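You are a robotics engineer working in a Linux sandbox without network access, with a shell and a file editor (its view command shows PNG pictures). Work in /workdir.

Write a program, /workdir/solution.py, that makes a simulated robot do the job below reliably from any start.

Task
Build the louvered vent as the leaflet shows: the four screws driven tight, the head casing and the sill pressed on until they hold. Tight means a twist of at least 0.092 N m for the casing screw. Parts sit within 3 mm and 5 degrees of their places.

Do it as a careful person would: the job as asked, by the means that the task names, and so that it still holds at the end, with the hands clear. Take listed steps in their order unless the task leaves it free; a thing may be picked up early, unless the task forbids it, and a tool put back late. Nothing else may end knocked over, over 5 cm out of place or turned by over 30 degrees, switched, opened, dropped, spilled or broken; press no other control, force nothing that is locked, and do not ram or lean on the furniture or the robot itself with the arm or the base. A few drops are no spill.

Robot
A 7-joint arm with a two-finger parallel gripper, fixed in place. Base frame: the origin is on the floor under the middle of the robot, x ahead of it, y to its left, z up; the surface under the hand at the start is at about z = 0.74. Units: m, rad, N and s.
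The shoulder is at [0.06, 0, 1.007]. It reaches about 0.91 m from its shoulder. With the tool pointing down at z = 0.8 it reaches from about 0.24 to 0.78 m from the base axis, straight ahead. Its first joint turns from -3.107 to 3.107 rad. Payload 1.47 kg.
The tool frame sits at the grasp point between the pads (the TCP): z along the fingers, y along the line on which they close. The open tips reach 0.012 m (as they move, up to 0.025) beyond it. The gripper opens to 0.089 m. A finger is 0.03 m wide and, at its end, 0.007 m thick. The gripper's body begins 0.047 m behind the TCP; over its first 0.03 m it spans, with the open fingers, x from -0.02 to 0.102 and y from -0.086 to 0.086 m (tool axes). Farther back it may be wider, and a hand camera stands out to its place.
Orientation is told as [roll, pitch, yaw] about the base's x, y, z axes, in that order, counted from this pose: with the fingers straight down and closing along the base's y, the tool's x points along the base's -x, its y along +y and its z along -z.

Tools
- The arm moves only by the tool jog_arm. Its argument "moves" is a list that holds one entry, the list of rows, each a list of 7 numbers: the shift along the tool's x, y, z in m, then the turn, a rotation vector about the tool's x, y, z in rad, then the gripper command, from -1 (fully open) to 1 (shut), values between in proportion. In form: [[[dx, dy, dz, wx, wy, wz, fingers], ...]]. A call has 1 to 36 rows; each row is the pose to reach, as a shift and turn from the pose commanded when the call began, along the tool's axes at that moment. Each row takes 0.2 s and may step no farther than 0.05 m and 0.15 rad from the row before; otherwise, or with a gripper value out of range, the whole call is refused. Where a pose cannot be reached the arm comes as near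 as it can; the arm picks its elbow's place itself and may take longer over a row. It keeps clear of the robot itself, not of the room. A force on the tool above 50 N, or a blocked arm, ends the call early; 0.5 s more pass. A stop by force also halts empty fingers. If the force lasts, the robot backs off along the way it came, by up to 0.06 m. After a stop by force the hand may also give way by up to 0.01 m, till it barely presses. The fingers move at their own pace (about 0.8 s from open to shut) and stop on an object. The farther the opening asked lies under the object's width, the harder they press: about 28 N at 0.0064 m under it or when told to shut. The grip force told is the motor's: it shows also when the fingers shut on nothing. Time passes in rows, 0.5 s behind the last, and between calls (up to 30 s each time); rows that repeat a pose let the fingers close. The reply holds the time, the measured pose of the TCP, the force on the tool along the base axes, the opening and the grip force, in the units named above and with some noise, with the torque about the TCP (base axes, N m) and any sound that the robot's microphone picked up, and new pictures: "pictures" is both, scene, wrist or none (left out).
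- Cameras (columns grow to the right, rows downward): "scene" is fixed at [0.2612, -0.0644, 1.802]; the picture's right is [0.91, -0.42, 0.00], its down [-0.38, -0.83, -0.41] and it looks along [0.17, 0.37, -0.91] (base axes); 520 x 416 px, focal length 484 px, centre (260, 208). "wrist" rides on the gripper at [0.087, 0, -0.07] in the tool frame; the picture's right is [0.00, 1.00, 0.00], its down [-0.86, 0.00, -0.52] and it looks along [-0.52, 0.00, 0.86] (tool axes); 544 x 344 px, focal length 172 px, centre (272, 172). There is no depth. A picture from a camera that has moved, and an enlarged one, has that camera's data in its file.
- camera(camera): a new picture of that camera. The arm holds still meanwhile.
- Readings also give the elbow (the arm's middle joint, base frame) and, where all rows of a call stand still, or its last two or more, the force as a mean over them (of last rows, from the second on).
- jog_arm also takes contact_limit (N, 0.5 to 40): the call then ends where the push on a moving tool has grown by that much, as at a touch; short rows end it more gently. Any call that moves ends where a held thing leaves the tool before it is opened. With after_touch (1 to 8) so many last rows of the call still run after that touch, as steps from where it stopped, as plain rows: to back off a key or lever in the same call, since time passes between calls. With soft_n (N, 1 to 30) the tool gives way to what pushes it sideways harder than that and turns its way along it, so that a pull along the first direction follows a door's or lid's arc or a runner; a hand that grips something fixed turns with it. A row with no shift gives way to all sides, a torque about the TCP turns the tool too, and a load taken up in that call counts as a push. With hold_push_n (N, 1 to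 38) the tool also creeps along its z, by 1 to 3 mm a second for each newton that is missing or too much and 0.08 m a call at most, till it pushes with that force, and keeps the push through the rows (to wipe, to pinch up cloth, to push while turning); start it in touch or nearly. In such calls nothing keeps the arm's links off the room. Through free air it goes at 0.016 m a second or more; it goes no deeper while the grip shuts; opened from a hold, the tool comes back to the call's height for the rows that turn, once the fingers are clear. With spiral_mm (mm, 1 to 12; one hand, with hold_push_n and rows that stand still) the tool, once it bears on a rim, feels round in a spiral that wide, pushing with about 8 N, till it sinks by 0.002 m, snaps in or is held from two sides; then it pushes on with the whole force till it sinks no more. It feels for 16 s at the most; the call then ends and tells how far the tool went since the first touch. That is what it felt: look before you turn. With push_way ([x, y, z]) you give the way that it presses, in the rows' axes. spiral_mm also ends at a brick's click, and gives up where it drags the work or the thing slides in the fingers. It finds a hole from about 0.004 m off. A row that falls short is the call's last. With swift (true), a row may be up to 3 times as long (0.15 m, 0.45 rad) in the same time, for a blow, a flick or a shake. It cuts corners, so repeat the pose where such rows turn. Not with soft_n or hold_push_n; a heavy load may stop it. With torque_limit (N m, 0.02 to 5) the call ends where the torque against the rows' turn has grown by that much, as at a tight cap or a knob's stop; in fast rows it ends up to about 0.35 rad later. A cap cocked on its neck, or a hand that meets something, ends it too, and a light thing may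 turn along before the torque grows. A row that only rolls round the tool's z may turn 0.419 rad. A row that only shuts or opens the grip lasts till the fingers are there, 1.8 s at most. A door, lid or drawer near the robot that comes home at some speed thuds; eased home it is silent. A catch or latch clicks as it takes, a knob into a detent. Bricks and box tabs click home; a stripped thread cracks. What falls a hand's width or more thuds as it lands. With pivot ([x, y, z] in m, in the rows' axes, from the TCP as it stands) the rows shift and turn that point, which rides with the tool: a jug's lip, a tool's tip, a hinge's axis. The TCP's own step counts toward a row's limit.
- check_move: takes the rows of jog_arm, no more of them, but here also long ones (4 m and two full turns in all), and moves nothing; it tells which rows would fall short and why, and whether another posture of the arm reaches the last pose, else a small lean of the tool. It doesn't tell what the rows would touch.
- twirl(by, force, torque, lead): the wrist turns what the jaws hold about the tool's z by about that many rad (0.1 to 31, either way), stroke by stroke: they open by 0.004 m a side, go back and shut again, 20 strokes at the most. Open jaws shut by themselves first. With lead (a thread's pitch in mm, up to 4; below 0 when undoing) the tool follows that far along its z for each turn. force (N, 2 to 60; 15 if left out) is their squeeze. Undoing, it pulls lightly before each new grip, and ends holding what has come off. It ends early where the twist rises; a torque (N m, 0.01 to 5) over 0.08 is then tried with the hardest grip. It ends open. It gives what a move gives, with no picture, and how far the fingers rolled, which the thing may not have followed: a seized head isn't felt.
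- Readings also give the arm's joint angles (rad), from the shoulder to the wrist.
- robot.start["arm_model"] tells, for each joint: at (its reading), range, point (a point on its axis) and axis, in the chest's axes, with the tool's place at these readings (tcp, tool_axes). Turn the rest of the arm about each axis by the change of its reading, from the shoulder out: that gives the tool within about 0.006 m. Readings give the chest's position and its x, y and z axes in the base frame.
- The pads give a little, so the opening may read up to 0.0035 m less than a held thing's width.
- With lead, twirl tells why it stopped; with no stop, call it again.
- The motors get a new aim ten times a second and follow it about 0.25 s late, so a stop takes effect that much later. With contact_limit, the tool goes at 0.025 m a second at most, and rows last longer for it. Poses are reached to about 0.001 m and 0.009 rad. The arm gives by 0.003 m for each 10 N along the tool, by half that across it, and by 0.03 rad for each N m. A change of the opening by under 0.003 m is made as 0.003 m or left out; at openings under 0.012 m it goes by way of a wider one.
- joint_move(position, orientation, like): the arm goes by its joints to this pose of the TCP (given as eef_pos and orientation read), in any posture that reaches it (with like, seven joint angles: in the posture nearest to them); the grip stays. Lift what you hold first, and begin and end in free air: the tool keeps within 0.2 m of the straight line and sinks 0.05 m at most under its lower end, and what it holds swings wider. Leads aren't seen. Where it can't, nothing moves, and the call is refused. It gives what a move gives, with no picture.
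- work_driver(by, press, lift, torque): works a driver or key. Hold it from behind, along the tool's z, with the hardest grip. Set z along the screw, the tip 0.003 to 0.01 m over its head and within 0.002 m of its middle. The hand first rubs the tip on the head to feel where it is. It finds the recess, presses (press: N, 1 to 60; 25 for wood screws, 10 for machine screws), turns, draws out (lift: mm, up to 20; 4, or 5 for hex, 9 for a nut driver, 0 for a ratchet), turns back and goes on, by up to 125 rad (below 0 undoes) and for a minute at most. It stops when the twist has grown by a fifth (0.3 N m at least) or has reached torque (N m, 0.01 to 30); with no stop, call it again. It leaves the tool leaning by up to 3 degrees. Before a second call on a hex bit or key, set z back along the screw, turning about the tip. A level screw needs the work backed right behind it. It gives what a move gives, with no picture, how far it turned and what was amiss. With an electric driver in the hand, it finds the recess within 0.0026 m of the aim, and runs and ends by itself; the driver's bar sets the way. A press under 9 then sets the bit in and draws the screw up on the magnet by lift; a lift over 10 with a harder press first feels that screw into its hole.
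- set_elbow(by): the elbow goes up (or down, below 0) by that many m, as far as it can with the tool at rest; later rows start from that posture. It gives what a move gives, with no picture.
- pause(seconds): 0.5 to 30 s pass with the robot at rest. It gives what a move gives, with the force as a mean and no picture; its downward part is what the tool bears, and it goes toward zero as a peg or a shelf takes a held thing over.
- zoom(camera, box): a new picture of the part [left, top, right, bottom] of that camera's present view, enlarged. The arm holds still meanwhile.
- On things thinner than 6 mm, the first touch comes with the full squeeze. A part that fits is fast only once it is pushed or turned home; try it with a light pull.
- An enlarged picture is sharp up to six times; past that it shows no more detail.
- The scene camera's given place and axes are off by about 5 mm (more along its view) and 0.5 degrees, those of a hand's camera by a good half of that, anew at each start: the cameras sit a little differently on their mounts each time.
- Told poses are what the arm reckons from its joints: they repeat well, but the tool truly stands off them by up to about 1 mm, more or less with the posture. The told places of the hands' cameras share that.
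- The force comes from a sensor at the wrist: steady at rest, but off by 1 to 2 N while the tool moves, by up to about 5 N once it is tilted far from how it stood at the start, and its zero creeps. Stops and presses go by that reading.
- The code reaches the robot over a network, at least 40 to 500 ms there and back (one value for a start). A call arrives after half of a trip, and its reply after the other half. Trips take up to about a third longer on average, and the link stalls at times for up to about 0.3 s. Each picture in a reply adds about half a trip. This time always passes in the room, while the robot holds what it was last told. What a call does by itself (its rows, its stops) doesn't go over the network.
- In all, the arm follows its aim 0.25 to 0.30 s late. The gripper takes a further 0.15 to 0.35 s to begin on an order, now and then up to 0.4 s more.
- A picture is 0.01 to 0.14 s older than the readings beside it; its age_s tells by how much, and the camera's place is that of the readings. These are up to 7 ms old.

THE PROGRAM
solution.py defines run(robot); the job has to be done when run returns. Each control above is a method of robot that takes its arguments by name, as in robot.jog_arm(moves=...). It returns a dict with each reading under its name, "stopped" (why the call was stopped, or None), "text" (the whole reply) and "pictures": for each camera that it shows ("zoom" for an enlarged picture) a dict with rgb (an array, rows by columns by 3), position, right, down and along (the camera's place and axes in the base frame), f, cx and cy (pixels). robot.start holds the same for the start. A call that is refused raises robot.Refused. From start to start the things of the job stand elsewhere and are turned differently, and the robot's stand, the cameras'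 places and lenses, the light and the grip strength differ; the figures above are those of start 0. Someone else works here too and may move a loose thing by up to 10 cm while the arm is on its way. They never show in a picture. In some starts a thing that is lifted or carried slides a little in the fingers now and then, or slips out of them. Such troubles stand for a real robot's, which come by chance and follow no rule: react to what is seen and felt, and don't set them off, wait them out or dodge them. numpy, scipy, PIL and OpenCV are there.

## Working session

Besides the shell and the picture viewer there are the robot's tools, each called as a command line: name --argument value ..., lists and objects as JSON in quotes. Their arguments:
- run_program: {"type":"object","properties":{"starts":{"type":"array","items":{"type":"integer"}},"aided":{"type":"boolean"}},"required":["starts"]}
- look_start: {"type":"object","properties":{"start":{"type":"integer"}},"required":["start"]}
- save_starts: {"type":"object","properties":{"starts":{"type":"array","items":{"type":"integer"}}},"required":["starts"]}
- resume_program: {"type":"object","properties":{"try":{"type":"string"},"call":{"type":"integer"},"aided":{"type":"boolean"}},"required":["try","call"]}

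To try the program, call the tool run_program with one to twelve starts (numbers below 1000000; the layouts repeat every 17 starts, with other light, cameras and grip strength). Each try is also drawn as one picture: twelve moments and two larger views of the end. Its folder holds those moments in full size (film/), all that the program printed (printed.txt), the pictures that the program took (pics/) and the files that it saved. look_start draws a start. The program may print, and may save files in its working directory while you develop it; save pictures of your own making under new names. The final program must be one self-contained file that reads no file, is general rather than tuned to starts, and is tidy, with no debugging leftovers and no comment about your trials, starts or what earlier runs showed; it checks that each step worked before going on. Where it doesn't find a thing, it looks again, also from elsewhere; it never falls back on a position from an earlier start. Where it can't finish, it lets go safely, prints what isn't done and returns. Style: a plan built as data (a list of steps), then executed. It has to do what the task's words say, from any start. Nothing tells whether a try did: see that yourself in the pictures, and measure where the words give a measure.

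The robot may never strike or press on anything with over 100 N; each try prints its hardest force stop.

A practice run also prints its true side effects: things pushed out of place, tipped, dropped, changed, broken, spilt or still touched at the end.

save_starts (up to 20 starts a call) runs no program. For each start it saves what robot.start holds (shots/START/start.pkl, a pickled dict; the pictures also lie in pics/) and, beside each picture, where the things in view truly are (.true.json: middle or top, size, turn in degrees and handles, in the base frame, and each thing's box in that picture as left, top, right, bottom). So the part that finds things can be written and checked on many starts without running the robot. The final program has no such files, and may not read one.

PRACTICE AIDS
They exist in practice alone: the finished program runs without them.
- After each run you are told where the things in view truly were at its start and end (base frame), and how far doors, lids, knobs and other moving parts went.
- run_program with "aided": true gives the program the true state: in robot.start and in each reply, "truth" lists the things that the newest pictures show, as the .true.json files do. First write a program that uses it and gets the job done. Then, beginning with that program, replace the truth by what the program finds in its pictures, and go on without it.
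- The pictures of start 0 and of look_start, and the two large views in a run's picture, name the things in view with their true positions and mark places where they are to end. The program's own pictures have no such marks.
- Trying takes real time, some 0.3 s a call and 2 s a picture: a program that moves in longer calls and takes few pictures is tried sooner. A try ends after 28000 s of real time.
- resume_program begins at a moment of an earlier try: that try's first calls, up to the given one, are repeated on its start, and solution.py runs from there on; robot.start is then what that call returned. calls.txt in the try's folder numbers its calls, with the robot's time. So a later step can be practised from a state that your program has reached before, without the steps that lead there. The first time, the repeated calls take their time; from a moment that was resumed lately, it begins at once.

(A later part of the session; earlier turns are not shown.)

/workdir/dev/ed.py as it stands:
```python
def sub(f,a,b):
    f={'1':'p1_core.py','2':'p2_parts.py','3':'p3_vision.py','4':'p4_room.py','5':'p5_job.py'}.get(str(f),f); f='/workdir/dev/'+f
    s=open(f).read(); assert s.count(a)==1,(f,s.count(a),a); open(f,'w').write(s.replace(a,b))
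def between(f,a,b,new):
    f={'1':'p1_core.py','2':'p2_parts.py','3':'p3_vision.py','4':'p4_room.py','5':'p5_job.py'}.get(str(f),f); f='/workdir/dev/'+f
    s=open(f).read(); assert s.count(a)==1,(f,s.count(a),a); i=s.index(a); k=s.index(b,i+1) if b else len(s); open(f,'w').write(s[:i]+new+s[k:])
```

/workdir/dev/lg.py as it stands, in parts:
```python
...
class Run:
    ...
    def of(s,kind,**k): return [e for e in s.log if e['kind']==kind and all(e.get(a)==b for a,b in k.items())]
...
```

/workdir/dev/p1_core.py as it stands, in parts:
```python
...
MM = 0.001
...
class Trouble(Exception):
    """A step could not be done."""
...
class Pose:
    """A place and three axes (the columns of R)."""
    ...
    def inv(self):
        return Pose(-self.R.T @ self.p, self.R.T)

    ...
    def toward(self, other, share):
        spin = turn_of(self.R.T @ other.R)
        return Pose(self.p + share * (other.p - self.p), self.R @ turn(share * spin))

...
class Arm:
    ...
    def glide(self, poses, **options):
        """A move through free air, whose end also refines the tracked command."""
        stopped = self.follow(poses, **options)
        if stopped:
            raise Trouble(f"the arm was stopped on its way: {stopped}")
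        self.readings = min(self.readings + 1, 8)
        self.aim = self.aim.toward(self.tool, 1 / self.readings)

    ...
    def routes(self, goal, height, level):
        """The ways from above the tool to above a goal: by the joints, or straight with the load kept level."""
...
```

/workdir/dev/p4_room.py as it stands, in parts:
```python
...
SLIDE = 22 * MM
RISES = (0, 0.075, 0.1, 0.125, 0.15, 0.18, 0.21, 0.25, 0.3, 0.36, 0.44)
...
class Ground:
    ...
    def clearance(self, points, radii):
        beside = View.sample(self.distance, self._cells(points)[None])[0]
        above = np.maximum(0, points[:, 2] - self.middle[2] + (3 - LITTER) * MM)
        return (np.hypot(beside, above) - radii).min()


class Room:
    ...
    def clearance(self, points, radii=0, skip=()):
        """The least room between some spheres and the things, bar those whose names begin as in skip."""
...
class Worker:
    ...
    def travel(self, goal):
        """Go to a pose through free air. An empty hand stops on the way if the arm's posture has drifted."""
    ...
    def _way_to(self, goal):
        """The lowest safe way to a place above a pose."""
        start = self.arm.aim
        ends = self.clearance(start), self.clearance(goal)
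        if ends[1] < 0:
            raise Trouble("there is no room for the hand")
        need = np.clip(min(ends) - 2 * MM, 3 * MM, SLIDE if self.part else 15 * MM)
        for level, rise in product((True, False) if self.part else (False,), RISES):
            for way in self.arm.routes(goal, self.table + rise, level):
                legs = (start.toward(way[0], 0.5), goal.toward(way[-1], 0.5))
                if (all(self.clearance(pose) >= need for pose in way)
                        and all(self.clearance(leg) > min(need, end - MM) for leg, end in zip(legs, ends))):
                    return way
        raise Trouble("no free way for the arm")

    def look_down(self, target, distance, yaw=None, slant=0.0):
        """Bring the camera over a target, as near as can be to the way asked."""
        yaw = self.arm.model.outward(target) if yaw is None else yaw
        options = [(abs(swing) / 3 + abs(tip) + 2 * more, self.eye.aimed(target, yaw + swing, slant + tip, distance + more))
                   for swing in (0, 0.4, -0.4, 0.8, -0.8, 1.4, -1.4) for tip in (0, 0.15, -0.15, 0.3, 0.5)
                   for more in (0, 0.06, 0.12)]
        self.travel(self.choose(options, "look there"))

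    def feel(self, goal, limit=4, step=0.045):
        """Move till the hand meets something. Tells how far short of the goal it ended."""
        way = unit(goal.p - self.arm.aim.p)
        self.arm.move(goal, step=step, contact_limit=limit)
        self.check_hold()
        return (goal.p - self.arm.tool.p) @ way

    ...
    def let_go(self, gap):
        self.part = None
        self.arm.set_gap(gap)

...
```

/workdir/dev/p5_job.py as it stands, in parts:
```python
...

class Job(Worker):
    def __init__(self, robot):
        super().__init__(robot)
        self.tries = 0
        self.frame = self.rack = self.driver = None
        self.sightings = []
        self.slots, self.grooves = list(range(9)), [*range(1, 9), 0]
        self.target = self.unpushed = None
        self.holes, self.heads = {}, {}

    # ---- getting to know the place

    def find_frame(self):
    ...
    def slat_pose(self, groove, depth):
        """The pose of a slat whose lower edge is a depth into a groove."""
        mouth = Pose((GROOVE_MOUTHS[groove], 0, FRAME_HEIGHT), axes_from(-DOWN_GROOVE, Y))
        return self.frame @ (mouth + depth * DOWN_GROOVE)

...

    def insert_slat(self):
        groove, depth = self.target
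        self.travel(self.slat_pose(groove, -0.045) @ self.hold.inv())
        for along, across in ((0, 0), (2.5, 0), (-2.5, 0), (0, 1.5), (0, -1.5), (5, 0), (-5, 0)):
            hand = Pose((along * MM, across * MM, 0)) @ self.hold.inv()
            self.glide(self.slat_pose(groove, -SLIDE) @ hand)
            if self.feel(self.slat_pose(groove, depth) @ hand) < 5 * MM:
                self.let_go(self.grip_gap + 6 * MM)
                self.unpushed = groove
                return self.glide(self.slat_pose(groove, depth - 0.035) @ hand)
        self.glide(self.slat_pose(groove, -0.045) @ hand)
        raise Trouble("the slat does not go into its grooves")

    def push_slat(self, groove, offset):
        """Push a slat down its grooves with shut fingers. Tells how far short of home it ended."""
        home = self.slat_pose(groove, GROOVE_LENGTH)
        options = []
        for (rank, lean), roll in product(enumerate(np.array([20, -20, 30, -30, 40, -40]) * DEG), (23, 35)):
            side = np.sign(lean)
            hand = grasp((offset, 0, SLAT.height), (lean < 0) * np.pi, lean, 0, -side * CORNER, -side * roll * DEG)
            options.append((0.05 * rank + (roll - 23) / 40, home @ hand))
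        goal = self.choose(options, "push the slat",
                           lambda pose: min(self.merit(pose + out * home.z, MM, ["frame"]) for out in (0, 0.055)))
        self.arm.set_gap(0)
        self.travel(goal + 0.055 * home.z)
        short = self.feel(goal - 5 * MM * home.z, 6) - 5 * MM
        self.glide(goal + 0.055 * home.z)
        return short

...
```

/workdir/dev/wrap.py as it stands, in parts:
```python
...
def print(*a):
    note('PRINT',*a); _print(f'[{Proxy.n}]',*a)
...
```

```bash
cd /workdir/dev; sed -n 330,630p p5_job.py
```

```text
            shorts = [self.push_slat(groove, offset) for offset in (0.035, -0.035, 0)]
        self.unpushed, home = None, self.slat_pose(groove, GROOVE_LENGTH)
        if np.abs(shorts).max() > 3 * MM:
            self.leads[SLAT].append(self.on_table(home.p))
            raise Trouble("the slat is not home in its grooves")
        self.grooves.remove(groove)
        self.room.put(f"frame's louver {groove}", home, SLAT_BOX)

    def retrieve_slat(self):
        raise SystemExit

    # ---- casings

    def fit_casing(self, v):
        places = [self.frame @ Pose.flat(0, v * MM, FRAME_HEIGHT, yaw) for yaw in (0, np.pi)]
        if self.part is not CASING:
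            self.take_bar(CASING, MM, (15, 25, 5, 40), places)
        self.seat(places)
        self.room.put(f"frame's casing {v}", self.frame, (-144, 144, v - 16, v + 16, 50, 63))

    def check_casing(self, v):
        """Measure a casing's two screw holes, which have to lie over the frame's."""
        for screw in np.flatnonzero(SCREW_HOLES[:, 1] * v > 0):
            place = self.frame @ (SCREW_HOLES[screw] + CASING.height * Z)
            self.look_down(place, 0.2, slant=0.2 * self.tries)
            view = self.eye.look(place)
            pixel = view.hole(place, 5.4 * MM, 3 * MM)
            if pixel is None or np.linalg.norm(view.at_height(pixel, place[2]) - place) > 2 * MM:
                raise Trouble("the casing's hole is not over the frame's")
            self.holes[screw] = view.at_height(pixel, place[2])

    # ---- screws

    @staticmethod
    def screw_grip(pose):
        """The grip on a screw's head that leaves its shank free."""
        return grasp(pose.p, pose.yaw, SCREW_LEAN, SCREW.width, -CORNER)

    def pinch_screw(self, pose, grip, gap, least, skew=0.0):
        """Take a screw off the table. The jaws turn one that lies askew between them."""
        pose, grip = self.approach(SCREW, pose, grip, gap)
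        self.glide(grip + 10 * MM * Z)
        short = self.feel(grip - 3 * MM * Z, 2, 2 * MM) - 3 * MM
        self.arm.move(self.arm.aim + MM * Z)
        hold = self.arm.tool.inv() @ (Pose(pose.p + short * Z, turn(Z * skew) @ pose.R))
        if short > 3.5 * MM or not self.shut_on(SCREW, hold, least, gap - 3 * MM):
            self.rise(0.04)
            raise Trouble("the fingers missed the screw")
        self.hold.p[1] = 0
        self.leads[SCREW].pop(0)
        self.rise(0.01)

    def head_merit(self, pose, gap=0.02):
        return self.merit(self.screw_grip(pose), gap, ["table"])

    def take_screw(self):
        """Take a screw by its head; one that lies awkwardly is first shifted to where there is room."""
        for _ in range(5):
            pose = self.find(SCREW)
            for gap in (0.02, 0.015):
                if self.head_merit(pose, gap) > 0.3:
                    return self.pinch_screw(pose, self.screw_grip(pose), gap, 6.5 * MM)
            options = []
            for skew, way, lean, slack in product((0, 25, -25, 50, -50, 90), (0, 180), (0, 20, -20, 40, 55), (11, 6)):
                across = abs(np.sin(skew * DEG))
                point, gap = pose @ (0.0115 * across * X), SCREW.width + slack * MM + 0.02 * across
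                for edge in [-CORNER * np.sign(lean)] if lean else [0, -0.01, 0.01]:
                    grip = grasp(point, pose.yaw + (skew + way) * DEG, lean * DEG, SCREW.width, edge)
                    cost = 0.7 * across + abs(lean) / 250 + 5 * abs(edge) + 0.02 * (11 - slack)
                    options.append((cost, (grip, gap, skew * DEG * (skew < 90))))
            grip, gap, skew = self.choose(options, "take the screw", lambda option: self.merit(*option[:2], ["table"]))
            self.pinch_screw(pose, grip, gap, 3 * MM, skew)
            self.shift_screw(pose)
        raise Trouble("the screw does not come to lie where it can be taken")

    def shift_screw(self, origin):
        """Lay the held screw down close by, so that its head can be taken; else nearer to the robot."""
        gap = self.grip_gap + 0.008

        def merit(option):
            pose, final = option
            if not self.ground.bears(pose @ (2 * SCREW.bulk)):
                return -1.0
            worth = min(self.ground.clearance(pose @ SCREW.bulk, 0.008),
                        self.room.clearance(pose @ SCREW.bulk, 0.008, ["table", "litter"])) / 0.015
            if worth > 0:
                worth = min(worth, self.merit(pose @ self.hold.inv(), gap, ["table"]))
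            return min(worth, self.head_merit(pose) - 0.3) if final and worth > 0 else worth

        options, front = [], self.frame @ STATIONS[0]
        for dx, dy, yaw in product(*[np.linspace(-0.12, 0.12, 9)] * 2, np.arange(-6, 6) * np.pi / 6):
            pose = Pose.flat(*(origin.p + (dx, dy, 0)), (self.arm.aim @ self.hold).yaw + yaw)
            options += [(3 * np.hypot(dx, dy) + abs(yaw) / 20, (pose, True)),
                        (1.5 + 5 * np.linalg.norm(pose.p - front) + abs(yaw) / 20, (pose, False))]
        self.lay_down(self.choose(options, "lay the screw down", merit)[0], gap)

    def lay_down(self, pose, gap):
        part, goal = self.part, pose @ self.hold.inv()
        self.travel(goal + 0.01 * Z)
        self.feel(goal - 3 * MM * Z, 2.5, 2 * MM)
        self.let_go(gap)
        self.rise(0.045)
        self.leads[part].insert(0, pose.p)

    def stand_screw(self, screw):
        if self.part is not SCREW:
            self.take_screw()
        hole = self.holes[screw]

        def tool_for(upright):
            return upright @ (self.hold @ SCREW_TIP).inv()

        options = [(abs(swing) / 10, Pose(hole, axes_from(heading(self.arm.model.outward(hole) + swing), -Z)))
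                   for swing in np.arange(-6, 6) * np.pi / 6]
        upright = self.choose(options, "stand the screw", lambda pose: self.merit(tool_for(pose), 0.02, ["frame"]))
        self.travel(tool_for(upright) + 0.025 * Z)
        grid = sorted(((a, b) for a in range(-3, 4) for b in range(-1, 2)), key=lambda ab: np.hypot(ab[0], 1.7 * ab[1]))
        for along, across in grid:
            goal = tool_for(upright) + 1.2 * MM * (along * upright.z + across * upright.y)
            self.glide(goal + 4 * MM * Z)
            if self.feel(goal - 7 * MM * Z, 2.5, MM) < 3 * MM:
                break
            self.glide(self.arm.aim + (goal.p[2] + 4 * MM - self.arm.aim.p[2]) * Z)
        else:
            self.rise(0.03)
            raise Trouble("the screw does not go into its hole")
        self.let_go(0.02)
        self.glide(self.arm.aim - 0.04 * self.arm.aim.z)
        self.room.put(f"screw {screw}", Pose(hole), (-5, 5, -5, 5, 0, 16))
        self.look_down(hole + SCREW_STANDS * Z, 0.2)
        head, share = self.eye.look(hole + SCREW_STANDS * Z).fit(STANDING_HEAD, Pose(hole), (2 * MM, 2 * MM, 0, 0, 0, 0), 2 * MM)
        if share < 0.6:
            self.room.drop(f"screw {screw}")
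            raise Trouble("the screw does not stand in its hole")
        self.heads[screw] = head.p

    def take_driver(self):
        self.find_driver()
        options = [(abs(skew) * 2 + abs(lean + 40) / 60, grasp(self.driver @ (0.195 * Z), self.driver.yaw + side * np.pi / 2 + skew, lean * DEG, DRIVER.width, 0))
                   for side in range(4) for skew in np.array([0, 5, -5, 10, -10]) * DEG for lean in (-40, -50, -30)]
        options = [(cost, Pose(self.driver @ (0.195 * Z), grip.R)) for cost, grip in options]
        grip = self.choose(options, "take the driver", lambda grip: min(self.merit(grip + rise * Z, 0.07, ["driver"]) for rise in (0, 0.09)))
        self.arm.set_gap(0.07)
        self.travel(grip - 0.08 * grip.z)
        pose, share = self.eye.look(self.driver @ DRIVER.corners).fit(DRIVER, self.driver, (3 * MM, 3 * MM, MM, 0.02, 0.02, 0.1), 4 * MM)
        if share < 0.5:
            raise Trouble("the driver is no longer where it was")
        grip, self.driver = grip + (pose.p - self.driver.p) * (1, 1, 0), pose
        hold = grip.inv() @ Pose(pose.p, axes_from(Z, grip.x))
        if self.feel(grip) > 4 * MM or not self.shut_on(DRIVER, hold, 38 * MM, 46 * MM):
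            self.glide(grip - 0.08 * grip.z)
            raise Trouble("the fingers missed the driver")
        self.room.drop("driver")
        self.glide(self.arm.aim + 0.09 * Z, step=0.01)

    def hover_driver(self, point, skip):
        """Bring the held driver upright over a point. Gives the driver's pose with its tip at the point."""
        yaw = (self.arm.aim @ self.hold).yaw
        options = [(abs(swing) / 10, Pose.flat(*point, yaw + swing)) for swing in np.arange(-12, 12) * np.pi / 12]
        pose = self.choose(options, "bring the driver there", lambda pose: self.merit(pose @ self.hold.inv(), skip=skip))
        self.travel(pose @ self.hold.inv() + 0.045 * Z)
        return pose

    def drive_screw(self, screw):
        if self.part is not DRIVER:
            self.take_driver()
        pose = self.hover_driver(self.heads[screw], ["frame", f"screw {screw}"])
        goal = pose @ self.hold.inv()
        self.feel(goal + 8 * MM * Z, 3, 2.5 * MM)
        touch = self.arm.tool.p[2]
        twist = self.arm.moment[2]
        self.arm.sounds.clear()
        for push in (8, 10, 10, 10, 10, 12, 12):
            self.arm.bear_down(push, 9)
            clicked = self.arm.heard("click")
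            if clicked:
                break
        sunk, depth = touch - self.arm.tool.p[2], self.arm.tool.p[2] - goal.p[2]
        tip = self.arm.aim @ self.hold.p
        self.arm.move(self.arm.aim + 3 * MM * Z)
        for _ in range(10):
            if abs(self.arm.moment[2] - twist) < 0.06:
                break
            self.arm.move(Pose(tip) @ Pose(R=turn(Z * 0.015)) @ Pose(-tip) @ self.arm.aim)
        self.arm.ease_off(0.03, step=0.005)
        note("drive", sunk, depth, clicked)
        if not clicked or depth > 3 * MM and sunk < 10 * MM:
            raise Trouble("the screw is not tight")
        self.room.drop(f"screw {screw}")

    def return_driver(self):
        mouth = self.on_table(self.driver.p) + STAND_HEIGHT * Z
        pose = self.hover_driver(mouth, ["stand"])
        goal = pose @ self.hold.inv()
        for offset in [np.zeros(3)] + [4 * MM * heading(turn * np.pi / 3) for turn in range(6)]:
            self.glide(goal + offset + 0.03 * Z)
            short = self.feel(goal + offset - (STAND_HEIGHT - DRIVER_FOOT + 3 * MM) * Z, 3)
            note("return", short)
            if short < 0.04:
                break
            self.glide(goal + offset + 0.03 * Z)
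        else:
            raise Trouble("the driver does not go into its stand")
        self.let_go(0.07)
        self.glide(self.arm.aim - 0.08 * self.arm.aim.z)
        self.room.put("driver", self.driver, (-22, 22, -22, 22, 60, 221))

    # ---- the sill and the head casing

    def fit_sill(self):
        places = [self.frame @ Pose.flat(-0.156, 0, FRAME_HEIGHT, yaw) for yaw in (np.pi / 2, -np.pi / 2)]
        if self.part is not SILL:
            self.take_bar(SILL, 10 * MM, (10, 20, 0, 35, -15, 50, -35, 65, -50, -65), places)
        self.seat(places)
        self.room.put("sill", self.frame, (-168, -144, -98, 98, 50, 78))

    def fit_head(self):
        places = [self.frame @ Pose.flat(0.1644, 0, FRAME_HEIGHT, -np.pi / 2)]
        if self.part is not HEAD:
            self.take_bar(HEAD, 3 * MM, (8, 0, 20, 35, -15, 50, -35), places)
        self.seat(places)
        self.room.put("head casing", self.frame, (144, 185, -98, 98, 50, 81))

    def press(self, part, u):
        """Press a part that sits on its pegs till it snaps home."""
        top = self.frame @ (u * MM, 0, FRAME_HEIGHT + part.height)
        options = [(abs(swing) / 10, grasp(top, self.frame.yaw + np.pi / 2 + swing, 0, 0)) for swing in np.arange(-3, 4) * np.pi / 6]
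        goal = self.choose(options, f"press the {part.name}", lambda pose: self.merit(pose, MM, ["frame", part.name]))
        self.travel(goal + 0.025 * Z)
        self.arm.set_gap(0)
        self.glide(goal + 0.01 * Z)
        high = self.feel(goal - 4 * MM * Z, step=2 * MM) - 4 * MM
        for push in (24, 28, 32, 36):
            self.arm.bear_down(push, 4)
            if self.arm.heard("snap"):
                break
        note("press", high, push)
        self.arm.ease_off(0.04)
        if not self.arm.heard("snap"):
            raise Trouble(f"the {part.name} did not snap home")

    def stand_clear(self):
        self.look_down(self.frame.p, 0.42)
        self.eye.look(self.frame @ FRAME.corners, 0.03)

    def recover(self):
        self.arm.move(self.arm.aim + 0.02 * Z, contact_limit=10)


TRIES = 6
PLAN = [
    ("find the frame", Job.find_frame),
    ("find the drivers", Job.find_driver),
    ("measure the frame", Job.calibrate),
    ("find the slats", Job.find_rack),
    *[(f"slat {slat}", Job.fit_slat) for slat in (1, 2)],
    ("measure the frame again", Job.relocate_frame),
    *[(f"slat {slat}", Job.fit_slat) for slat in range(3, 10)],
    ("measure the frame once more", Job.relocate_frame),
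    ("far side casing", Job.fit_casing, 74),
    ("check the far side casing", Job.check_casing, 74),
    ("near side casing", Job.fit_casing, -74),
    ("check the near side casing", Job.check_casing, -74),
    *[(f"stand screw {screw + 1}", Job.stand_screw, screw) for screw in range(4)],
    *[(f"drive screw {screw + 1}", Job.drive_screw, screw) for screw in range(4)],
    ("put the driver back", Job.return_driver),
    ("set the sill on", Job.fit_sill),
    ("press the sill", Job.press, SILL, -156),
    ("set the head casing on", Job.fit_head),
    ("press the head casing", Job.press, HEAD, 156),
    ("stand clear", Job.stand_clear),
]


def carry_out(job, step):
    """Do one step of the plan, trying again where it fails. Tells whether it was done."""
    what, action, *arguments = step
    for job.tries in range(TRIES):
        job.ground = None
        try:
            action(job, *arguments)
            return True
        except (Trouble, job.arm.robot.Refused) as trouble:
            print(f"{what}: {trouble}")
            job.recover()
    return False


def run(robot):
    job = Job(robot)
    for index, step in enumerate(PLAN):
        if not carry_out(job, step):
            print("Not done:", PLAN[index][0], "and the steps after it")
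            return
    print("The vent is built.")
```

```bash
cd /workdir/dev; cat mk.py wrap.py lg.py off.py ed.py v.sh sl.py; ls /workdir /workdir/dev
```

```text
"""mk.py [final] | [stop=STEP] [from=RUNDIR:STEP]"""
import sys,pickle,glob
src=''.join(open(f).read() for f in sorted(glob.glob('/workdir/dev/p[0-9]_*.py')))
a=dict((x.split('=',1)+[''])[:2] for x in sys.argv[1:])
if 'final' not in a:
    src+=open('/workdir/dev/wrap.py').read()
    res=None
    if 'from' in a:
        d,what=a['from'].split(':'); d=glob.glob(f'/workdir/runs/{d}*')[0]
        n,state=pickle.load(open(d+'/log.pkl','rb'))[1][what]; res=pickle.dumps((what,n,state)); print('resume',d,'call',n)
    src+=f'STOP={a.get("stop")!r}\nRESUME={res!r}\n'
    if 'extra' in a: src+=open(a['extra']).read()
open('/workdir/solution.py','w').write(src); compile(src,'s','exec')


# ======== debug wrapper (not part of the final program)
import pickle, time, copyreg, os
np.set_printoptions(precision=1, suppress=True, linewidth=200)
LOG=[]; TXT=[]; STATE={}
def note(*a):
    TXT.append(f'[{Proxy.n}] '+' '.join(str(x) for x in a))
_print=print
def print(*a):
    note('PRINT',*a); _print(f'[{Proxy.n}]',*a)
class Proxy:
    n=0; last=None; truth=None
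    def __init__(s,r): s._r=r; s.start=r.start; s.Refused=r.Refused
    def __getattr__(s,name):
        f=getattr(s._r,name)
        def call(**k):
            r=f(**k); Proxy.n+=1; Proxy.last=r
            if name in('zoom','camera'): Proxy.truth=r.get('truth')
            else:
                heard=[l for l in r['text'].split('\n') if l.startswith('heard')]
                if r.get('stopped') or heard or 'hold_push_n' in k: note('   ',name,{a:b for a,b in k.items() if a not in('moves','push_way')},'stop:',(r.get('stopped') or '').replace('the force on the tool changed by as much as was asked; the commanded pose now lies on the row\'s line, as far along as the tool got','touch'),heard,'F',r.get('force'),'M',r.get('moment'),'gap',r.get('finger_gap'),'z',r['eef_pos'][2])
            return r
        return call
def PP(p): return (p.p,p.R)
def vinfo(v): return dict(n=v.n,cam=PP(v.camera),told=PP(v.told),table=v.table_,hand=v.hand_,truth=v.truth)
_vi=View.__init__
def vi(s,picture,correction,table,hand=()):
    _vi(s,picture,correction,table,hand); s.n=Proxy.n; s.table_=table; s.hand_=hand; s.truth=Proxy.truth
    LOG.append(dict(kind='view',step=STATE.get('what'),**vinfo(s)))
View.__init__=vi
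def uv(p):
    j=STATE['job']; return ((j.frame.local(p) if j.frame else p)*1000)
_fit=View.fit
def fit(s,part,pose,play,reach):
    out,share=_fit(s,part,pose,play,reach); d=pose.inv()@out
    note('   fit',part.name,'share %.2f'%share,'at',uv(out.p),'d',d.p*1000,np.degrees(turn_of(d.R)))
    LOG.append(dict(kind='fit',step=STATE.get('what'),part=part.name,pose=PP(pose),out=PP(out),play=play,reach=reach,share=share,held=STATE['job'].part is part,**vinfo(s)))
    return out,share
View.fit=fit
_search=View.search
def search(s,faces,middle,span,step,count=1,spacing=0.03):
    r=_search(s,faces,middle,span,step,count,spacing)
    note('   search',faces[0][0],[('%.2f'%a,*np.round(uv(p.p)[:2]).astype(int).tolist()) for a,p in r])
    LOG.append(dict(kind='search',step=STATE.get('what'),faces=faces,middle=middle,span=span,stepsize=step,found=[(a,PP(p)) for a,p in r],**vinfo(s)))
    return r
View.search=search
_hole=View.hole
def hole(s,place,diameter,reach):
    r=_hole(s,place,diameter,reach)
    note('   hole',None if r is None else uv(s.at_height(r,place[2])))
    LOG.append(dict(kind='hole',step=STATE.get('what'),place=place,diameter=diameter,reach=reach,pixel=r,**vinfo(s)))
    return r
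View.hole=hole
_cal=Eye.calibrate
def cal(s,*a):
    r=_cal(s,*a); note('   cal',s.correction.p*1000,np.degrees(turn_of(s.correction.R))*10,'frame',r[0].p*1000,'%.2f'%np.degrees(r[0].yaw),'miss %.2f'%(r[1]*1000)); return r
Eye.calibrate=cal
_follow=Arm.follow
def follow(s,poses,*a,**k):
    r=_follow(s,poses,*a,**k)
    if r and 'contact_limit' not in k and 'hold_push_n' not in k:
        note('   FOLLOW',r,'q',np.round(s.q*100),'want',np.round(s.model.posture(poses[-1])*100) if s.model.posture(poses[-1]) is not None else None,'off',s.tool.gap_to(poses[-1]),s.reply['text'][:200].replace('\n',' | '))
    return r
Arm.follow=follow
_unwind=Arm.unwind
def unwind(s):
    q=s.q; t=s.reply.get('t'); _unwind(s); note('   UNWIND',q,s.q,'took',s.reply['t']-(t or 0))
Arm.unwind=unwind
_feel=Worker.feel
def feel(s,goal,*a,**k):
    r=_feel(s,goal,*a,**k); note('   feel short %.1f'%(r*1000),'tcp',uv(s.arm.tool.p),'q',s.arm.q); return r
Worker.feel=feel
_shut=Worker.shut_on
def shut(s,part,*a):
    r=_shut(s,part,*a); note('   shut',part.name,r,'%.1f'%(s.arm.gap*1000),'tool z',np.round(s.frame.R.T@s.arm.tool.z*100)); return r
Worker.shut_on=shut
def held_truth(s,tag):
    LOG.append(dict(kind='held',tag=tag,n=Proxy.n,part=s.part.name,tool=PP(s.arm.tool),hold=PP(s.hold),step=STATE.get('what'),gap=s.arm.gap))
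    pose=s.arm.tool@s.hold; c=pose@((s.part.bulk.min(0)+s.part.bulk.max(0))/2)
    ts=[t for t in Proxy.truth or [] if s.part.name.split()[-1].replace('screw','casing screw') in t['name'] and 'centre' in t]
    if ts:
        t=min(ts,key=lambda t:np.linalg.norm(c-t['centre']))
        if np.linalg.norm(c-t['centre'])<0.06: note('   TRUTH',tag,s.part.name,'d(tool)',s.arm.tool.R.T@(t['centre']-c)*1000,'tilt',t.get('tilt'),'exp %.0f'%np.degrees(np.arccos(min(1,pose.z[2]))),'dyaw %.0f'%((t['yaw']-np.degrees(pose.yaw)+45)%90-45),'gap %.1f'%(s.arm.gap*1000))
_travel=Worker.travel
def travel(s,goal):
    _travel(s,goal)
    if s.part and AIDED(): s.eye.look(s.arm.tool@s.hold@s.part.corners,0.02); held_truth(s,'refit')
Worker.travel=travel
def AIDED(): return 'truth' in STATE['robot'].start
_shut2=Worker.shut_on
def shut2(s,part,*a):
    r=_shut2(s,part,*a)
    if r and AIDED(): s.eye.look(s.arm.tool@s.hold@part.corners,6*MM); held_truth(s,'shut')
    return r
Worker.shut_on=shut2
PARTS={k:v for k,v in list(globals().items()) if isinstance(v,Part)}
class Pk(pickle.Pickler):
    def persistent_id(s,o):
        for k,v in PARTS.items():
            if o is v: return k
        if isinstance(o,Proxy): return 'robot'
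        if isinstance(o,type) and o.__name__ in globals() and o.__module__==Pose.__module__: return o.__name__
        if isinstance(o,View): return 'none'
class Un(pickle.Unpickler):
    def persistent_load(s,k): return STATE['robot'] if k=='robot' else None if k=='none' else globals()[k]
def flat_state(o):
    if isinstance(o,Part): return ('#part',[k for k,v in PARTS.items() if v is o][0])
    if isinstance(o,Proxy): return ('#robot',)
    if isinstance(o,View): return None
    if type(o).__name__ in ('Pose','Arm','Eye','Room','Job','Kinematics'):
        return ('#obj',type(o).__name__,{k:flat_state(v) for k,v in o.__dict__.items() if not(type(o).__name__=='Eye' and k=='arm') and k!='reply'})
    if isinstance(o,defaultdict): return ('#dd',[(flat_state(k),flat_state(v)) for k,v in o.items()])
    if type(o).__name__=='Ground': return None
    if isinstance(o,dict): return ('#dict',[(flat_state(k),flat_state(v)) for k,v in o.items()])
    if isinstance(o,list): return [flat_state(v) for v in o]
    if isinstance(o,tuple): return ('#tuple',[flat_state(v) for v in o])
    return o
def unflat(o):
    if isinstance(o,list): return [unflat(v) for v in o]
    if isinstance(o,tuple):
        if o[0]=='#part': return PARTS[o[1]]
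        if o[0]=='#robot': return STATE['robot']
        if o[0]=='#dd': return defaultdict(list,{unflat(k):unflat(v) for k,v in o[1]})
        if o[0]=='#dict': return {unflat(k):unflat(v) for k,v in o[1]}
        if o[0]=='#tuple': return tuple(unflat(v) for v in o[1])
        x=object.__new__(globals()[o[1]]); x.__dict__.update({k:unflat(v) for k,v in o[2].items()}); return x
    return o
SAVED={}
_carry=carry_out
def carry_out(job,step):
    STATE['job']=job; STATE['what']=step[0]
    SAVED[step[0]]=(Proxy.n,flat_state(job))
    note('==',step[0],'t',job.arm.reply.get('t'))
    if step[0]==STOP: return False
    return _carry(job,step)
_run=run
def run(robot):
    global PLAN,Job
    robot=STATE['robot']=Proxy(robot)
    if RESUME:
        what,n,state=pickle.loads(RESUME); Proxy.n=n
        job=unflat(state); job.eye.arm=job.arm; job.arm.reply={'text':''}; job.arm.__dict__.setdefault('sounds',[])
        PLAN=PLAN[[s[0] for s in PLAN].index(what):]
        cls=Job
        for k,v in EXTRA.items(): job.__dict__.setdefault(k,v)
        cls.__new__=lambda c,*a:job; cls.__init__=lambda s,*a:None
    try: _run(robot)
    except SystemExit: print('exit')
    finally:
        open('log.txt','w').write('\n'.join(TXT)+'\n'); pickle.dump((LOG,SAVED),open('log.pkl','wb'))
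EXTRA={}
import sys,glob,json,pickle,time; sys.path.insert(0,'/workdir/dev')
from u import *
for f in sorted(glob.glob('/workdir/dev/p[0-9]_*.py')): exec(open(f).read())
np.set_printoptions(precision=1,suppress=True,linewidth=200)
PARTS={v.name:v for v in list(globals().values()) if isinstance(v,Part)}
class Run:
    def __init__(s,name):
        s.d=sorted(glob.glob(f'/workdir/runs/{name}*'),key=len)[0]; s.log,s.saved=pickle.load(open(s.d+'/log.pkl','rb'))
        fs=sorted([f for f in glob.glob(s.d+'/pics/*.png') if not f.split('/')[-1].startswith('000')],key=lambda f:int(f.split('/')[-1].split('_')[0]))
        vs=[e for e in s.log if e['kind']=='view']; s.file=dict(zip([e['n'] for e in vs],fs[len(fs)-len(vs):])); s.views={e['n']:e for e in vs}
    def view(s,n):
        e=s.views[n]; f=s.file[n]; P=json.load(open(f[:-3]+'json')); P['rgb']=np.array(Image.open(f).convert('RGB'))
        return View(P,Pose(*e['told']).inv()@Pose(*e['cam']),e['table'],e['hand'])
    def of(s,kind,**k): return [e for e in s.log if e['kind']==kind and all(e.get(a)==b for a,b in k.items())]
    def truth(s,n,name): return [t for t in s.views[n]['truth'] or [] if name in t['name']]
    def pic(s,n):
        v=s.view(n); im=v.rgb.copy()
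        for e in s.log:
            if e['n']!=n: continue
            if e['kind']=='fit':
                draw(v,PARTS[e['part']],Pose(*e['out']),im); cv2.putText(im,'%.2f'%e['share'],(4,34),0,0.5,(255,255,0),1)
            if e['kind']=='hole' and e['pixel'] is not None: cv2.drawMarker(im,tuple(np.int32(e['pixel']+0.5)),(255,0,255),0,7)
            if e['kind']=='search':
                for a,p in e['found']:
                    q=np.int32(v.project(Pose(*p)@(e['faces'][0][1]*MM*Z))); cv2.circle(im,tuple(q),9,(255,0,255),1); cv2.putText(im,'%.2f'%a,tuple(q+8),0,0.4,(255,255,0),1)
        cv2.putText(im,f"{n} {s.views[n]['step']}",(4,16),0,0.5,(255,255,0),1)
        return im
def draw(v,part,pose,im=None,col=(255,0,255)):
    im=v.rgb.copy() if im is None else im
    for m,p,n in v._outline(part,pose):
        for q in v.project(pose@p): cv2.circle(im,(int(round(q[0])),int(round(q[1]))),0,col,-1)
    return im
if __name__=='__main__' and len(sys.argv)>2:
    import os
    ims=[]
    for a in sys.argv[2:]:
        if '_' in a: r=Run(a)
        elif '-' in a: lo,hi=map(int,a.split('-')); ims+=[r.pic(n) for n in r.views if lo<=n<=hi]
        else: ims.append(r.pic(int(a)))
    sheet(ims,'/workdir/pics/a.png',int(sys.argv[1]),float(os.environ.get('S',1)))
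def unflat(o):
    if isinstance(o,list): return [unflat(v) for v in o]
    if isinstance(o,tuple):
        if o[0]=='#part': return globals()[o[1]]
        if o[0]=='#robot': return None
        if o[0]=='#dd': return defaultdict(list,{unflat(k):unflat(v) for k,v in o[1]})
        if o[0]=='#dict': return {unflat(k):unflat(v) for k,v in o[1]}
        if o[0]=='#tuple': return tuple(unflat(v) for v in o[1])
        x=object.__new__(globals()[o[1]]); x.__dict__.update({k:unflat(v) for k,v in o[2].items()}); return x
    return o
def state(run,step):
    j=unflat(Run(run).saved[step][1]); j.eye.arm=j.arm; return j
def why(j,pose,gap,skip=()):
    q=j.arm.model.posture(pose)
    if q is None: return 'unreachable'
    pts,rad=j._spheres(pose,q,gap); names=[n for n in j.room.things if not n.startswith(tuple(skip))]
    c={n:j.room.clearance(pts,rad,[m for m in j.room.things if not n.startswith(m)]) for n in names}
    n=min(c,key=c.get); return f'ease {j.arm.model.ease(q):.2f} {n} {c[n]*1000:.0f} q {q}'
__name__='x'; exec(open('/workdir/dev/lg.py').read())
from data import load
import pickle
def offline(i):
    T,p,R,am=load(i,'T'); T=list(T.values())
    start=pickle.load(open(glob.glob(f'/workdir/shots/{i}/start.pkl')[0],'rb'))
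    class Rb: pass
    rb=Rb(); rb.start=start
    j=Job(rb); j.frame=Pose(p,R); j.T=T
    j.eye.calibrate=lambda s,f:(f,0); j.settle_frame()
    j.rack=j.frame@Pose.flat(-0.3,-0.065,0,0); j.room.put("rack", j.rack, *RACK_BOXES); [j.room.put(f"slat {s}", j.slot_pose(s), SLAT_BOX) for s in range(9)]
    D=[t for t in T if 'electric' in t['name']]
    j.D=D
    return j
if len(sys.argv)>1 and sys.argv[1]=='show':
    for i in range(17):
        j=offline(i); print(i,[(np.round(j.frame.local(t['centre'])*1000),round((t['yaw']-np.degrees(j.frame.yaw))%360)) for t in j.T if 'driver' in t['name']],j.frame.local(j.arm.model.shoulder)*1000)
DRV={0:(262,97,21),3:(238,60,0),14:(260,42,0)}
def with_driver(i):
    j=offline(i)
    if j.D:
        t=j.D[0]; yaw=np.radians(t['yaw']); c=np.array(t['centre'])+0.003*heading(yaw)
    else:
        u,v,a=DRV[i]; c=j.frame@(u*MM,v*MM,0); yaw=j.frame.yaw+a*DEG
    j.driver=Pose.flat(c[0],c[1],j.table+DRIVER_FOOT,yaw); foot=j.on_table(c); stand=Pose.flat(*foot,yaw)
    j.room.put("stand", stand, (-55, 139, -35, 35, 0, 70)); j.room.put("hand driver", stand@Pose((0.081,0,0)), (-18, 18, -18, 18, 0, 198))
    j.room.put("driver", j.driver, (-22, 22, -22, 22, 60, 221)); j.room.drop("unseen")
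    return j
def sub(f,a,b):
    f={'1':'p1_core.py','2':'p2_parts.py','3':'p3_vision.py','4':'p4_room.py','5':'p5_job.py'}.get(str(f),f); f='/workdir/dev/'+f
    s=open(f).read(); assert s.count(a)==1,(f,s.count(a),a); open(f,'w').write(s.replace(a,b))
def between(f,a,b,new):
    f={'1':'p1_core.py','2':'p2_parts.py','3':'p3_vision.py','4':'p4_room.py','5':'p5_job.py'}.get(str(f),f); f='/workdir/dev/'+f
    s=open(f).read(); assert s.count(a)==1,(f,s.count(a),a); i=s.index(a); k=s.index(b,i+1) if b else len(s); open(f,'w').write(s[:i]+new+s[k:])
#!/bin/bash
# v.sh RUN [from-pattern] [lines]: compact view of a run's log
f=$(ls -d /workdir/runs/$1* | awk '{print length, $0}' | sort -n | head -1 | cut -d' ' -f2)/log.txt
sed -n "/${2:-==}/,\$p" $f | sed -E "s/ +/ /g; s/stopped in row [0-9]+: //; s/jog_arm //; s/'//g; s/\[ /[/g; s/ \]/]/g; s/\. / /g; s/\.\]/]/g; s/ q \[.*//" | grep -v "${X:-contact_limit}" | cut -c1-${W:-130} | head -${3:-60}
import sys,re,glob,numpy as np
for d in sorted(glob.glob(f'/workdir/runs/{sys.argv[1]}*')):
    ref=None; out=[]; n=0
    for l in open(d+'/log.txt'):
        m=re.match(r'\[(\d+)\] +TRUTH (\w+) (.*) d\(tool\) \[(.*)\] tilt (\d+) exp (\d+) dyaw (\S+) gap (\S+)',l)
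        if m:
            v=np.array(m[4].split(),float)
            if m[2]=='shut': ref=v; n+=1; y0=int(m[7]); g0=m[8]
            elif ref is not None and (np.abs((v-ref)[[0,2]]).max()>2 or (abs(int(m[7]))>1 and m[3]!='screw')):
                out.append(f'[{m[1]}] {m[3]} {np.round(v-ref,1)} tilt {m[5]}/{m[6]} dyaw {m[7]} gap {g0}>{m[8]}'); ref=v
        if 'slipped' in l: out.append(l.strip())
    print(d[-7:],n,'carries'); [print('   ',o) for o in out]
/workdir:
dev
dev_bak1
pics
runs
shots
solution.py
start0

/workdir/dev:
base0.py
cal0.npy
data.py
dbg.py
e1.py
e10.py
e11.py
e12.py
e13.py
e14.py
e15.py
e2.py
e3.py
e4.py
e5.py
e6.py
e7.py
e8.py
e9.py
e_.py
ed.py
kin.py
lg.py
lib.py
mk.py
off.py
p1_core.py
p2_parts.py
p3_vision.py
p4_room.py
p5_job.py
sh.py
sl.py
t1.py
t10.py
t11.py
t12.py
t13.py
t14.py
t15.py
t16.py
t17.py
t18.py
t19.py
t2.py
t20.py
t21.py
t22.py
t23.py
t24.py
t25.py
t26.py
t27.py
t28.py
t29.py
t3.py
t30.py
t4.py
t5.py
t6.py
t7.py
t8.py
t9.py
u.py
v.sh
wrap.py
x_a.py
x_d.py
x_j.py
x_p.py
x_room.py
```

```bash
cd /workdir/dev; cat > e_.py <<'EOF'
from ed import *
between(5,"    def insert_slat(self):","    def push_slat",'''    def insert_slat(self):
        groove, depth = self.target
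        self.travel(self.slat_pose(groove, -0.045) @ self.hold.inv())
        for offset in self.groove_offsets:
            hand = Pose((*offset, 0)) @ self.hold.inv()
            self.glide(self.slat_pose(groove, -SLIDE) @ hand)
            if self.feel(self.slat_pose(groove, depth) @ hand) < 9 * MM:
                self.groove_offsets = round_about(offset, self.groove_offsets)
                self.let_go(self.grip_gap + 6 * MM)
                self.unpushed = groove
                return self.glide(self.slat_pose(groove, depth - 0.035) @ hand)
        self.glide(self.slat_pose(groove, -0.045) @ hand)
        raise Trouble("the slat does not go into its grooves")

''')
sub(5,'''class Job(Worker):''','''def round_about(middle, offsets):
    """Offsets (mm) at which to try a fit, the nearest to a middle first."""
    return sorted(offsets, key=lambda offset: np.linalg.norm(np.subtract(offset, middle)))


class Job(Worker):''')
sub(5,'''hand = Pose((*offset, 0)) @ self.hold.inv()''','''hand = Pose(np.r_[offset, 0] * MM) @ self.hold.inv()''')
sub(5,'''        self.holes, self.heads = {}, {}
''','''        self.holes, self.heads = {}, {}
        self.groove_offsets = round_about((0, 0.4), product((0, 2.5, -2.5, 5, -5), (0.4, 1.9, -1.1, 3.4)))
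        self.bit_offsets = round_about((0, 0), product((0, 2.5, -2.5, 5, -5), (0, 2.6, -2.6)))
''')
between(4,'''        need = np.clip(min(ends)''','''    def look_down''','''        least = np.clip(min(ends) - 2 * MM, 3 * MM, SLIDE if self.part else 15 * MM)
        for need, level, rise in product((least, min(least, 8 * MM)), (True, False) if self.part else (False,), RISES):
            for way in self.arm.routes(goal, self.table + rise, level):
                legs = (start.toward(way[0], 0.5), goal.toward(way[-1], 0.5))
                if (all(self.clearance(pose) >= need for pose in way)
                        and all(self.clearance(leg) > min(need, end - MM) for leg, end in zip(legs, ends))):
                    return way
        raise Trouble("no free way for the arm")

''')
EOF
python3 e_.py; X=zzz ./v.sh 036_start5 "drive screw 1" 40;  X=zzz ./v.sh 036_start6 "drive screw 1" 40
```

```text
[442] == drive screw 1 t 681.6
[444] search not orange [(0.34, 281, 122)]
[445] fit driver share 0.68 at [280 122.8 7.2] d [0.4 0.6 0.2] [0.1 -0.2 -6.6]
[445] search not blue [(0.51, 362, 121)]
[449] fit driver share 0.90 at [280.3 121.9 5.8] d [-0.9 -0.3 -1.4] [-0.1 -0.6 0.1]
[450] feel short 0.3 tcp [281 122.1 203.2]
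[451] shut driver True 42.1 tool z [2 64 -76]
[452] TRUTH shut driver d(tool) [-28 -0.9 -32.6] tilt 0 exp 0 dyaw -0 gap 42.1
[453] PRINT drive screw 1: no free way for the arm
[454] PRINT drive screw 1: no free way for the arm
[455] PRINT drive screw 1: no free way for the arm
[456] PRINT drive screw 1: no free way for the arm
[457] PRINT drive screw 1: no free way for the arm
[458] PRINT drive screw 1: no free way for the arm
[459] PRINT Not done: drive screw 1 and the steps after it
[487] == drive screw 1 t 784.5
[489] UNWIND [1.1 -0.2 -0.6 2 -0.2 0.6 0.1] [0.4 -0.1 0 2 0 0.5 -0] took 1.6000000000000227
[491] search not orange [(0.33, 288, 104)]
[492] fit driver share 0.98 at [287.5 104.5 7.3] d [0.6 0.5 0.3] [0.2 -0.3 -3.5]
[492] search not blue [(0.47, 364, 135)]
[496] fit driver share 0.93 at [283.7 103.9 6.8] d [0.8 3.7 -0.5] [0 0.1 -0.1]
[497] feel short -0.4 tcp [284.8 102.9 201.6]
[498] shut driver True 42.0 tool z [60 23 -77]
[499] TRUTH shut driver d(tool) [-31.1 -0.1 -29.1] tilt 0 exp 0 dyaw 0 gap 42.0
[502] TRUTH refit driver d(tool) [-31.1 0.2 -29.6] tilt 0 exp 0 dyaw 0 gap 42.0
[503] feel short 1.1 tcp [-103.7 74.1 267.5]
[504] {hold_push_n: 8} stop: [] F [1.9, -2.3, 4.8] M [-0.06, -0.15, 0.06] gap 0.042 z 0.9988
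[505] {hold_push_n: 10} stop: [] F [2.1, -2.6, 6.7] M [-0.04, -0.24, 0.08] gap 0.042 z 0.9988
[506] {hold_push_n: 10} stop: [] F [1.9, -2.9, 6.9] M [-0.12, -0.2, 0.07] gap 0.042 z 0.9988
[507] {hold_push_n: 10} stop: [] F [1.9, -2.8, 6.8] M [-0.12, -0.17, 0.07] gap 0.042 z 0.9988
[508] {hold_push_n: 10} stop: [] F [1.7, -2.9, 6.8] M [-0.15, -0.18, 0.07] gap 0.042 z 0.9988
[509] {hold_push_n: 12} stop: [] F [2.0, -3.0, 7.8] M [-0.24, -0.2, 0.04] gap 0.042 z 0.9988
[510] {hold_push_n: 12} stop: [] F [1.4, -3.1, 8.1] M [-0.31, -0.08, 0.03] gap 0.042 z 0.9988
[515] FOLLOW fell short
[515] drive 0.008400000000000074 0.0006491547571451095 False
[515] PRINT drive screw 1: the screw is not tight
[518] TRUTH refit driver d(tool) [-30.3 -0.4 -29.4] tilt 1 exp 0 dyaw -0 gap 42.0
[519] feel short -0.1 tcp [-103 73.3 266.3]
[520] {hold_push_n: 8} stop: [] F [1.2, -1.6, 5.1] M [0.04, 0.06, 0.06] gap 0.042 z 0.999
[521] {hold_push_n: 10} stop: [] F [1.5, -3.2, 8.0] M [-0.32, -0.06, 0.04] gap 0.042 z 0.999
[522] {hold_push_n: 10} stop: [] F [1.3, -2.9, 6.7] M [-0.25, -0.06, 0.04] gap 0.042 z 0.9992
[523] {hold_push_n: 10} stop: [] F [1.5, -2.7, 6.4] M [-0.22, -0.04, 0.04] gap 0.042 z 0.9991
[524] {hold_push_n: 10} stop: [] F [1.4, -2.8, 6.6] M [-0.27, -0.09, 0.03] gap 0.042 z 0.9991
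[525] {hold_push_n: 12} stop: [] F [1.2, -3.6, 9.3] M [-0.35, -0.08, 0.05] gap 0.042 z 0.999
[526] {hold_push_n: 12} stop: [] F [1.5, -3.4, 8.9] M [-0.27, -0.12, 0.08] gap 0.042 z 0.999
[528] FOLLOW fell short
[528] drive 0.007000000000000006 0.0008491547571450875 False
[528] PRINT drive screw 1: the screw is not tight
[531] TRUTH refit driver d(tool) [-30.2 -0 -29.4] tilt 1 exp 0 dyaw 0 gap 42.0
[532] feel short 0.1 tcp [-103.4 73 266.5]
[533] {hold_push_n: 8} stop: [] F [0.9, -1.5, 4.8] M [0.04, 0.03, 0.07] gap 0.042 z 0.9992
[534] {hold_push_n: 10} stop: [] F [1.2, -3.2, 8.1] M [-0.29, -0.01, 0.05] gap 0.042 z 0.999
[535] {hold_push_n: 10} stop: [] F [1.1, -3.0, 6.7] M [-0.23, -0.01, 0.06] gap 0.042 z 0.999
[536] {hold_push_n: 10} stop: [] F [1.5, -3.0, 7.3] M [-0.27, -0.03, 0.04] gap 0.042 z 0.999
[537] {hold_push_n: 10} stop: [] F [1.4, -2.8, 6.7] M [-0.27, -0.01, 0.03] gap 0.042 z 0.999
```

```bash
cd /workdir/dev; cat x_d.py; cat x_p.py | head -40; cat u.py; python3 - <<'EOF'
__name__='x'; exec(open('/workdir/dev/lg.py').read())
r=Run('035_start0')
for e in r.of('survey'): print({k:v for k,v in e.items() if k not in('truth','state')}.keys())
print(list(r.views))
EOF
```

```text
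DROPS={1:0.0,3:0.45,5:0.8}
def survey(self,spot,tag):
    self.arm.set_gap(0.085); o=self.arm.model.outward(spot)
    for swing,slant in ((0,0),(0,30),(70,30),(-70,30)):
        self.look_down(spot,0.3,o+swing*DEG,slant*DEG); self.eye.look(spot,0.14)
        LOG.append(dict(kind='survey',n=Proxy.n,tag=tag,spot=spot))
_fs=Job.fit_slat
def fit_slat(self,groove):
    n=len(STATE.setdefault('dropped',[]))
    while groove+n in DROPS:
        f=DROPS[groove+n]; self.take_slat(groove+n,groove); STATE['dropped'].append(groove+n); n+=1
        way=self._way_to(self.slat_pose(groove,-0.025)@self.hold.inv())
        if f: self.glide(*way[:int(f*len(way))+1])
        spot=self.on_table(self.arm.aim@self.hold.p)+0.03*Z; self.let_go(0.012); self.rise(0.05)
        survey(self,spot,groove+n-1)
        if n==3:
            self.look_down(self.frame@(-0.14,0,0),0.45); self.eye.look(self.frame@(-0.14,0,0),0.25); raise SystemExit
    self.take_slat(groove+n,groove); _fs(self,groove)
PLAN=[(s[0],fit_slat,*s[2:]) if s[1] is _fs else s for s in PLAN if 'again' not in s[0]]
_run2=run
def run(robot):
    try: _run2(robot)
    except SystemExit: pass

def probe(self):
    self.take_slat(); g,depth=self.target
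    self.travel(self.slat_pose(g,-0.045)@self.hold.inv())
    for name,opt in (('lim4',dict(contact_limit=4)),('lim9',dict(contact_limit=9)),('soft2',dict(contact_limit=9,soft_n=2,step=0.003))):
        out=[]
        for al,ac in ((0,0),(2,0),(-2,0),(3.5,0),(-3.5,0),(0,1.2),(0,-1.2),(0,2.4),(0,-2.4),(2,1.5),(-2,-1.5)):
            hand=Pose((al*MM,ac*MM,0))@self.hold.inv()
            self.glide(self.slat_pose(g,-0.008)@hand); f0=self.arm.force
            st=self.arm.move(self.slat_pose(g,depth)@hand,**opt)
            S=self.slat_pose(g,0); P=S.inv()@self.arm.tool@self.hold
            out.append(f'{al},{ac}: {np.round(P.p*1000,1)} r{np.round(np.degrees(turn_of(P.R)),1)} F{np.round(S.R.T@(self.arm.force-f0),0)}'.replace('  ',' '))
            self.arm.move(self.arm.aim+0.035*S.z,step=0.01)
        self.travel(self.slat_pose(g,-0.045)@self.hold.inv())
        print(name,'\n'.join(out))
    raise SystemExit
PLAN=[(s[0],probe) if s[0]=='slat 2' else s for s in PLAN]
from PIL import Image
import numpy as np, pickle, json, glob
def sheet(fs,out,cols=2,scale=1.0):
    ims=[Image.open(f).convert('RGB') if isinstance(f,str) else Image.fromarray(np.asarray(f).astype('uint8')) for f in fs]
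    if scale!=1: ims=[i.resize((int(i.size[0]*scale),int(i.size[1]*scale)),Image.LANCZOS) for i in ims]
    w=max(i.size[0] for i in ims);h=max(i.size[1] for i in ims)
    S=Image.new('RGB',(w*cols,h*((len(ims)+cols-1)//cols)))
    for i,im in enumerate(ims): S.paste(im,(w*(i%cols),h*(i//cols)))
    S.save(out)
import cv2
def grid(im,o2,res,step=0.01):
    im=im.copy(); h,w=im.shape[:2]
    for i in range(-160,161):
        x=(i*step-o2[0])/res+(w-1)/2
        if 0<=x<w: cv2.line(im,(int(round(x)),0),(int(round(x)),12),(255,0,0),1); cv2.putText(im,str(int(round(i*step*1000))),(int(x)+2,24),0,0.4,(255,0,0),1)
    for i in range(-200,201):
        y=-(i*step-o2[1])/res+(h-1)/2
        if 0<=y<h: cv2.line(im,(0,int(round(y))),(12,int(round(y))),(255,0,0),1); cv2.putText(im,str(int(round(i*step*1000))),(14,int(y)+4),0,0.4,(255,0,0),1)
    return im
dict_keys(['kind', 'n', 'tag', 'spot'])
dict_keys(['kind', 'n', 'tag', 'spot'])
dict_keys(['kind', 'n', 'tag', 'spot'])
dict_keys(['kind', 'n', 'tag', 'spot'])
dict_keys(['kind', 'n', 'tag', 'spot'])
dict_keys(['kind', 'n', 'tag', 'spot'])
dict_keys(['kind', 'n', 'tag', 'spot'])
dict_keys(['kind', 'n', 'tag', 'spot'])
dict_keys(['kind', 'n', 'tag', 'spot'])
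dict_keys(['kind', 'n', 'tag', 'spot'])
dict_keys(['kind', 'n', 'tag', 'spot'])
dict_keys(['kind', 'n', 'tag', 'spot'])
[2, 4, 5, 6, 7, 9, 10, 12, 13, 14, 15, 17, 18, 19, 20, 22, 23, 24, 25, 27, 28, 29, 30, 32, 33, 34, 35, 39, 41, 47, 50, 65, 71, 73, 75, 79, 86, 89, 105, 113, 115, 117, 120, 127, 130, 146, 154, 156, 158, 163, 165]
```

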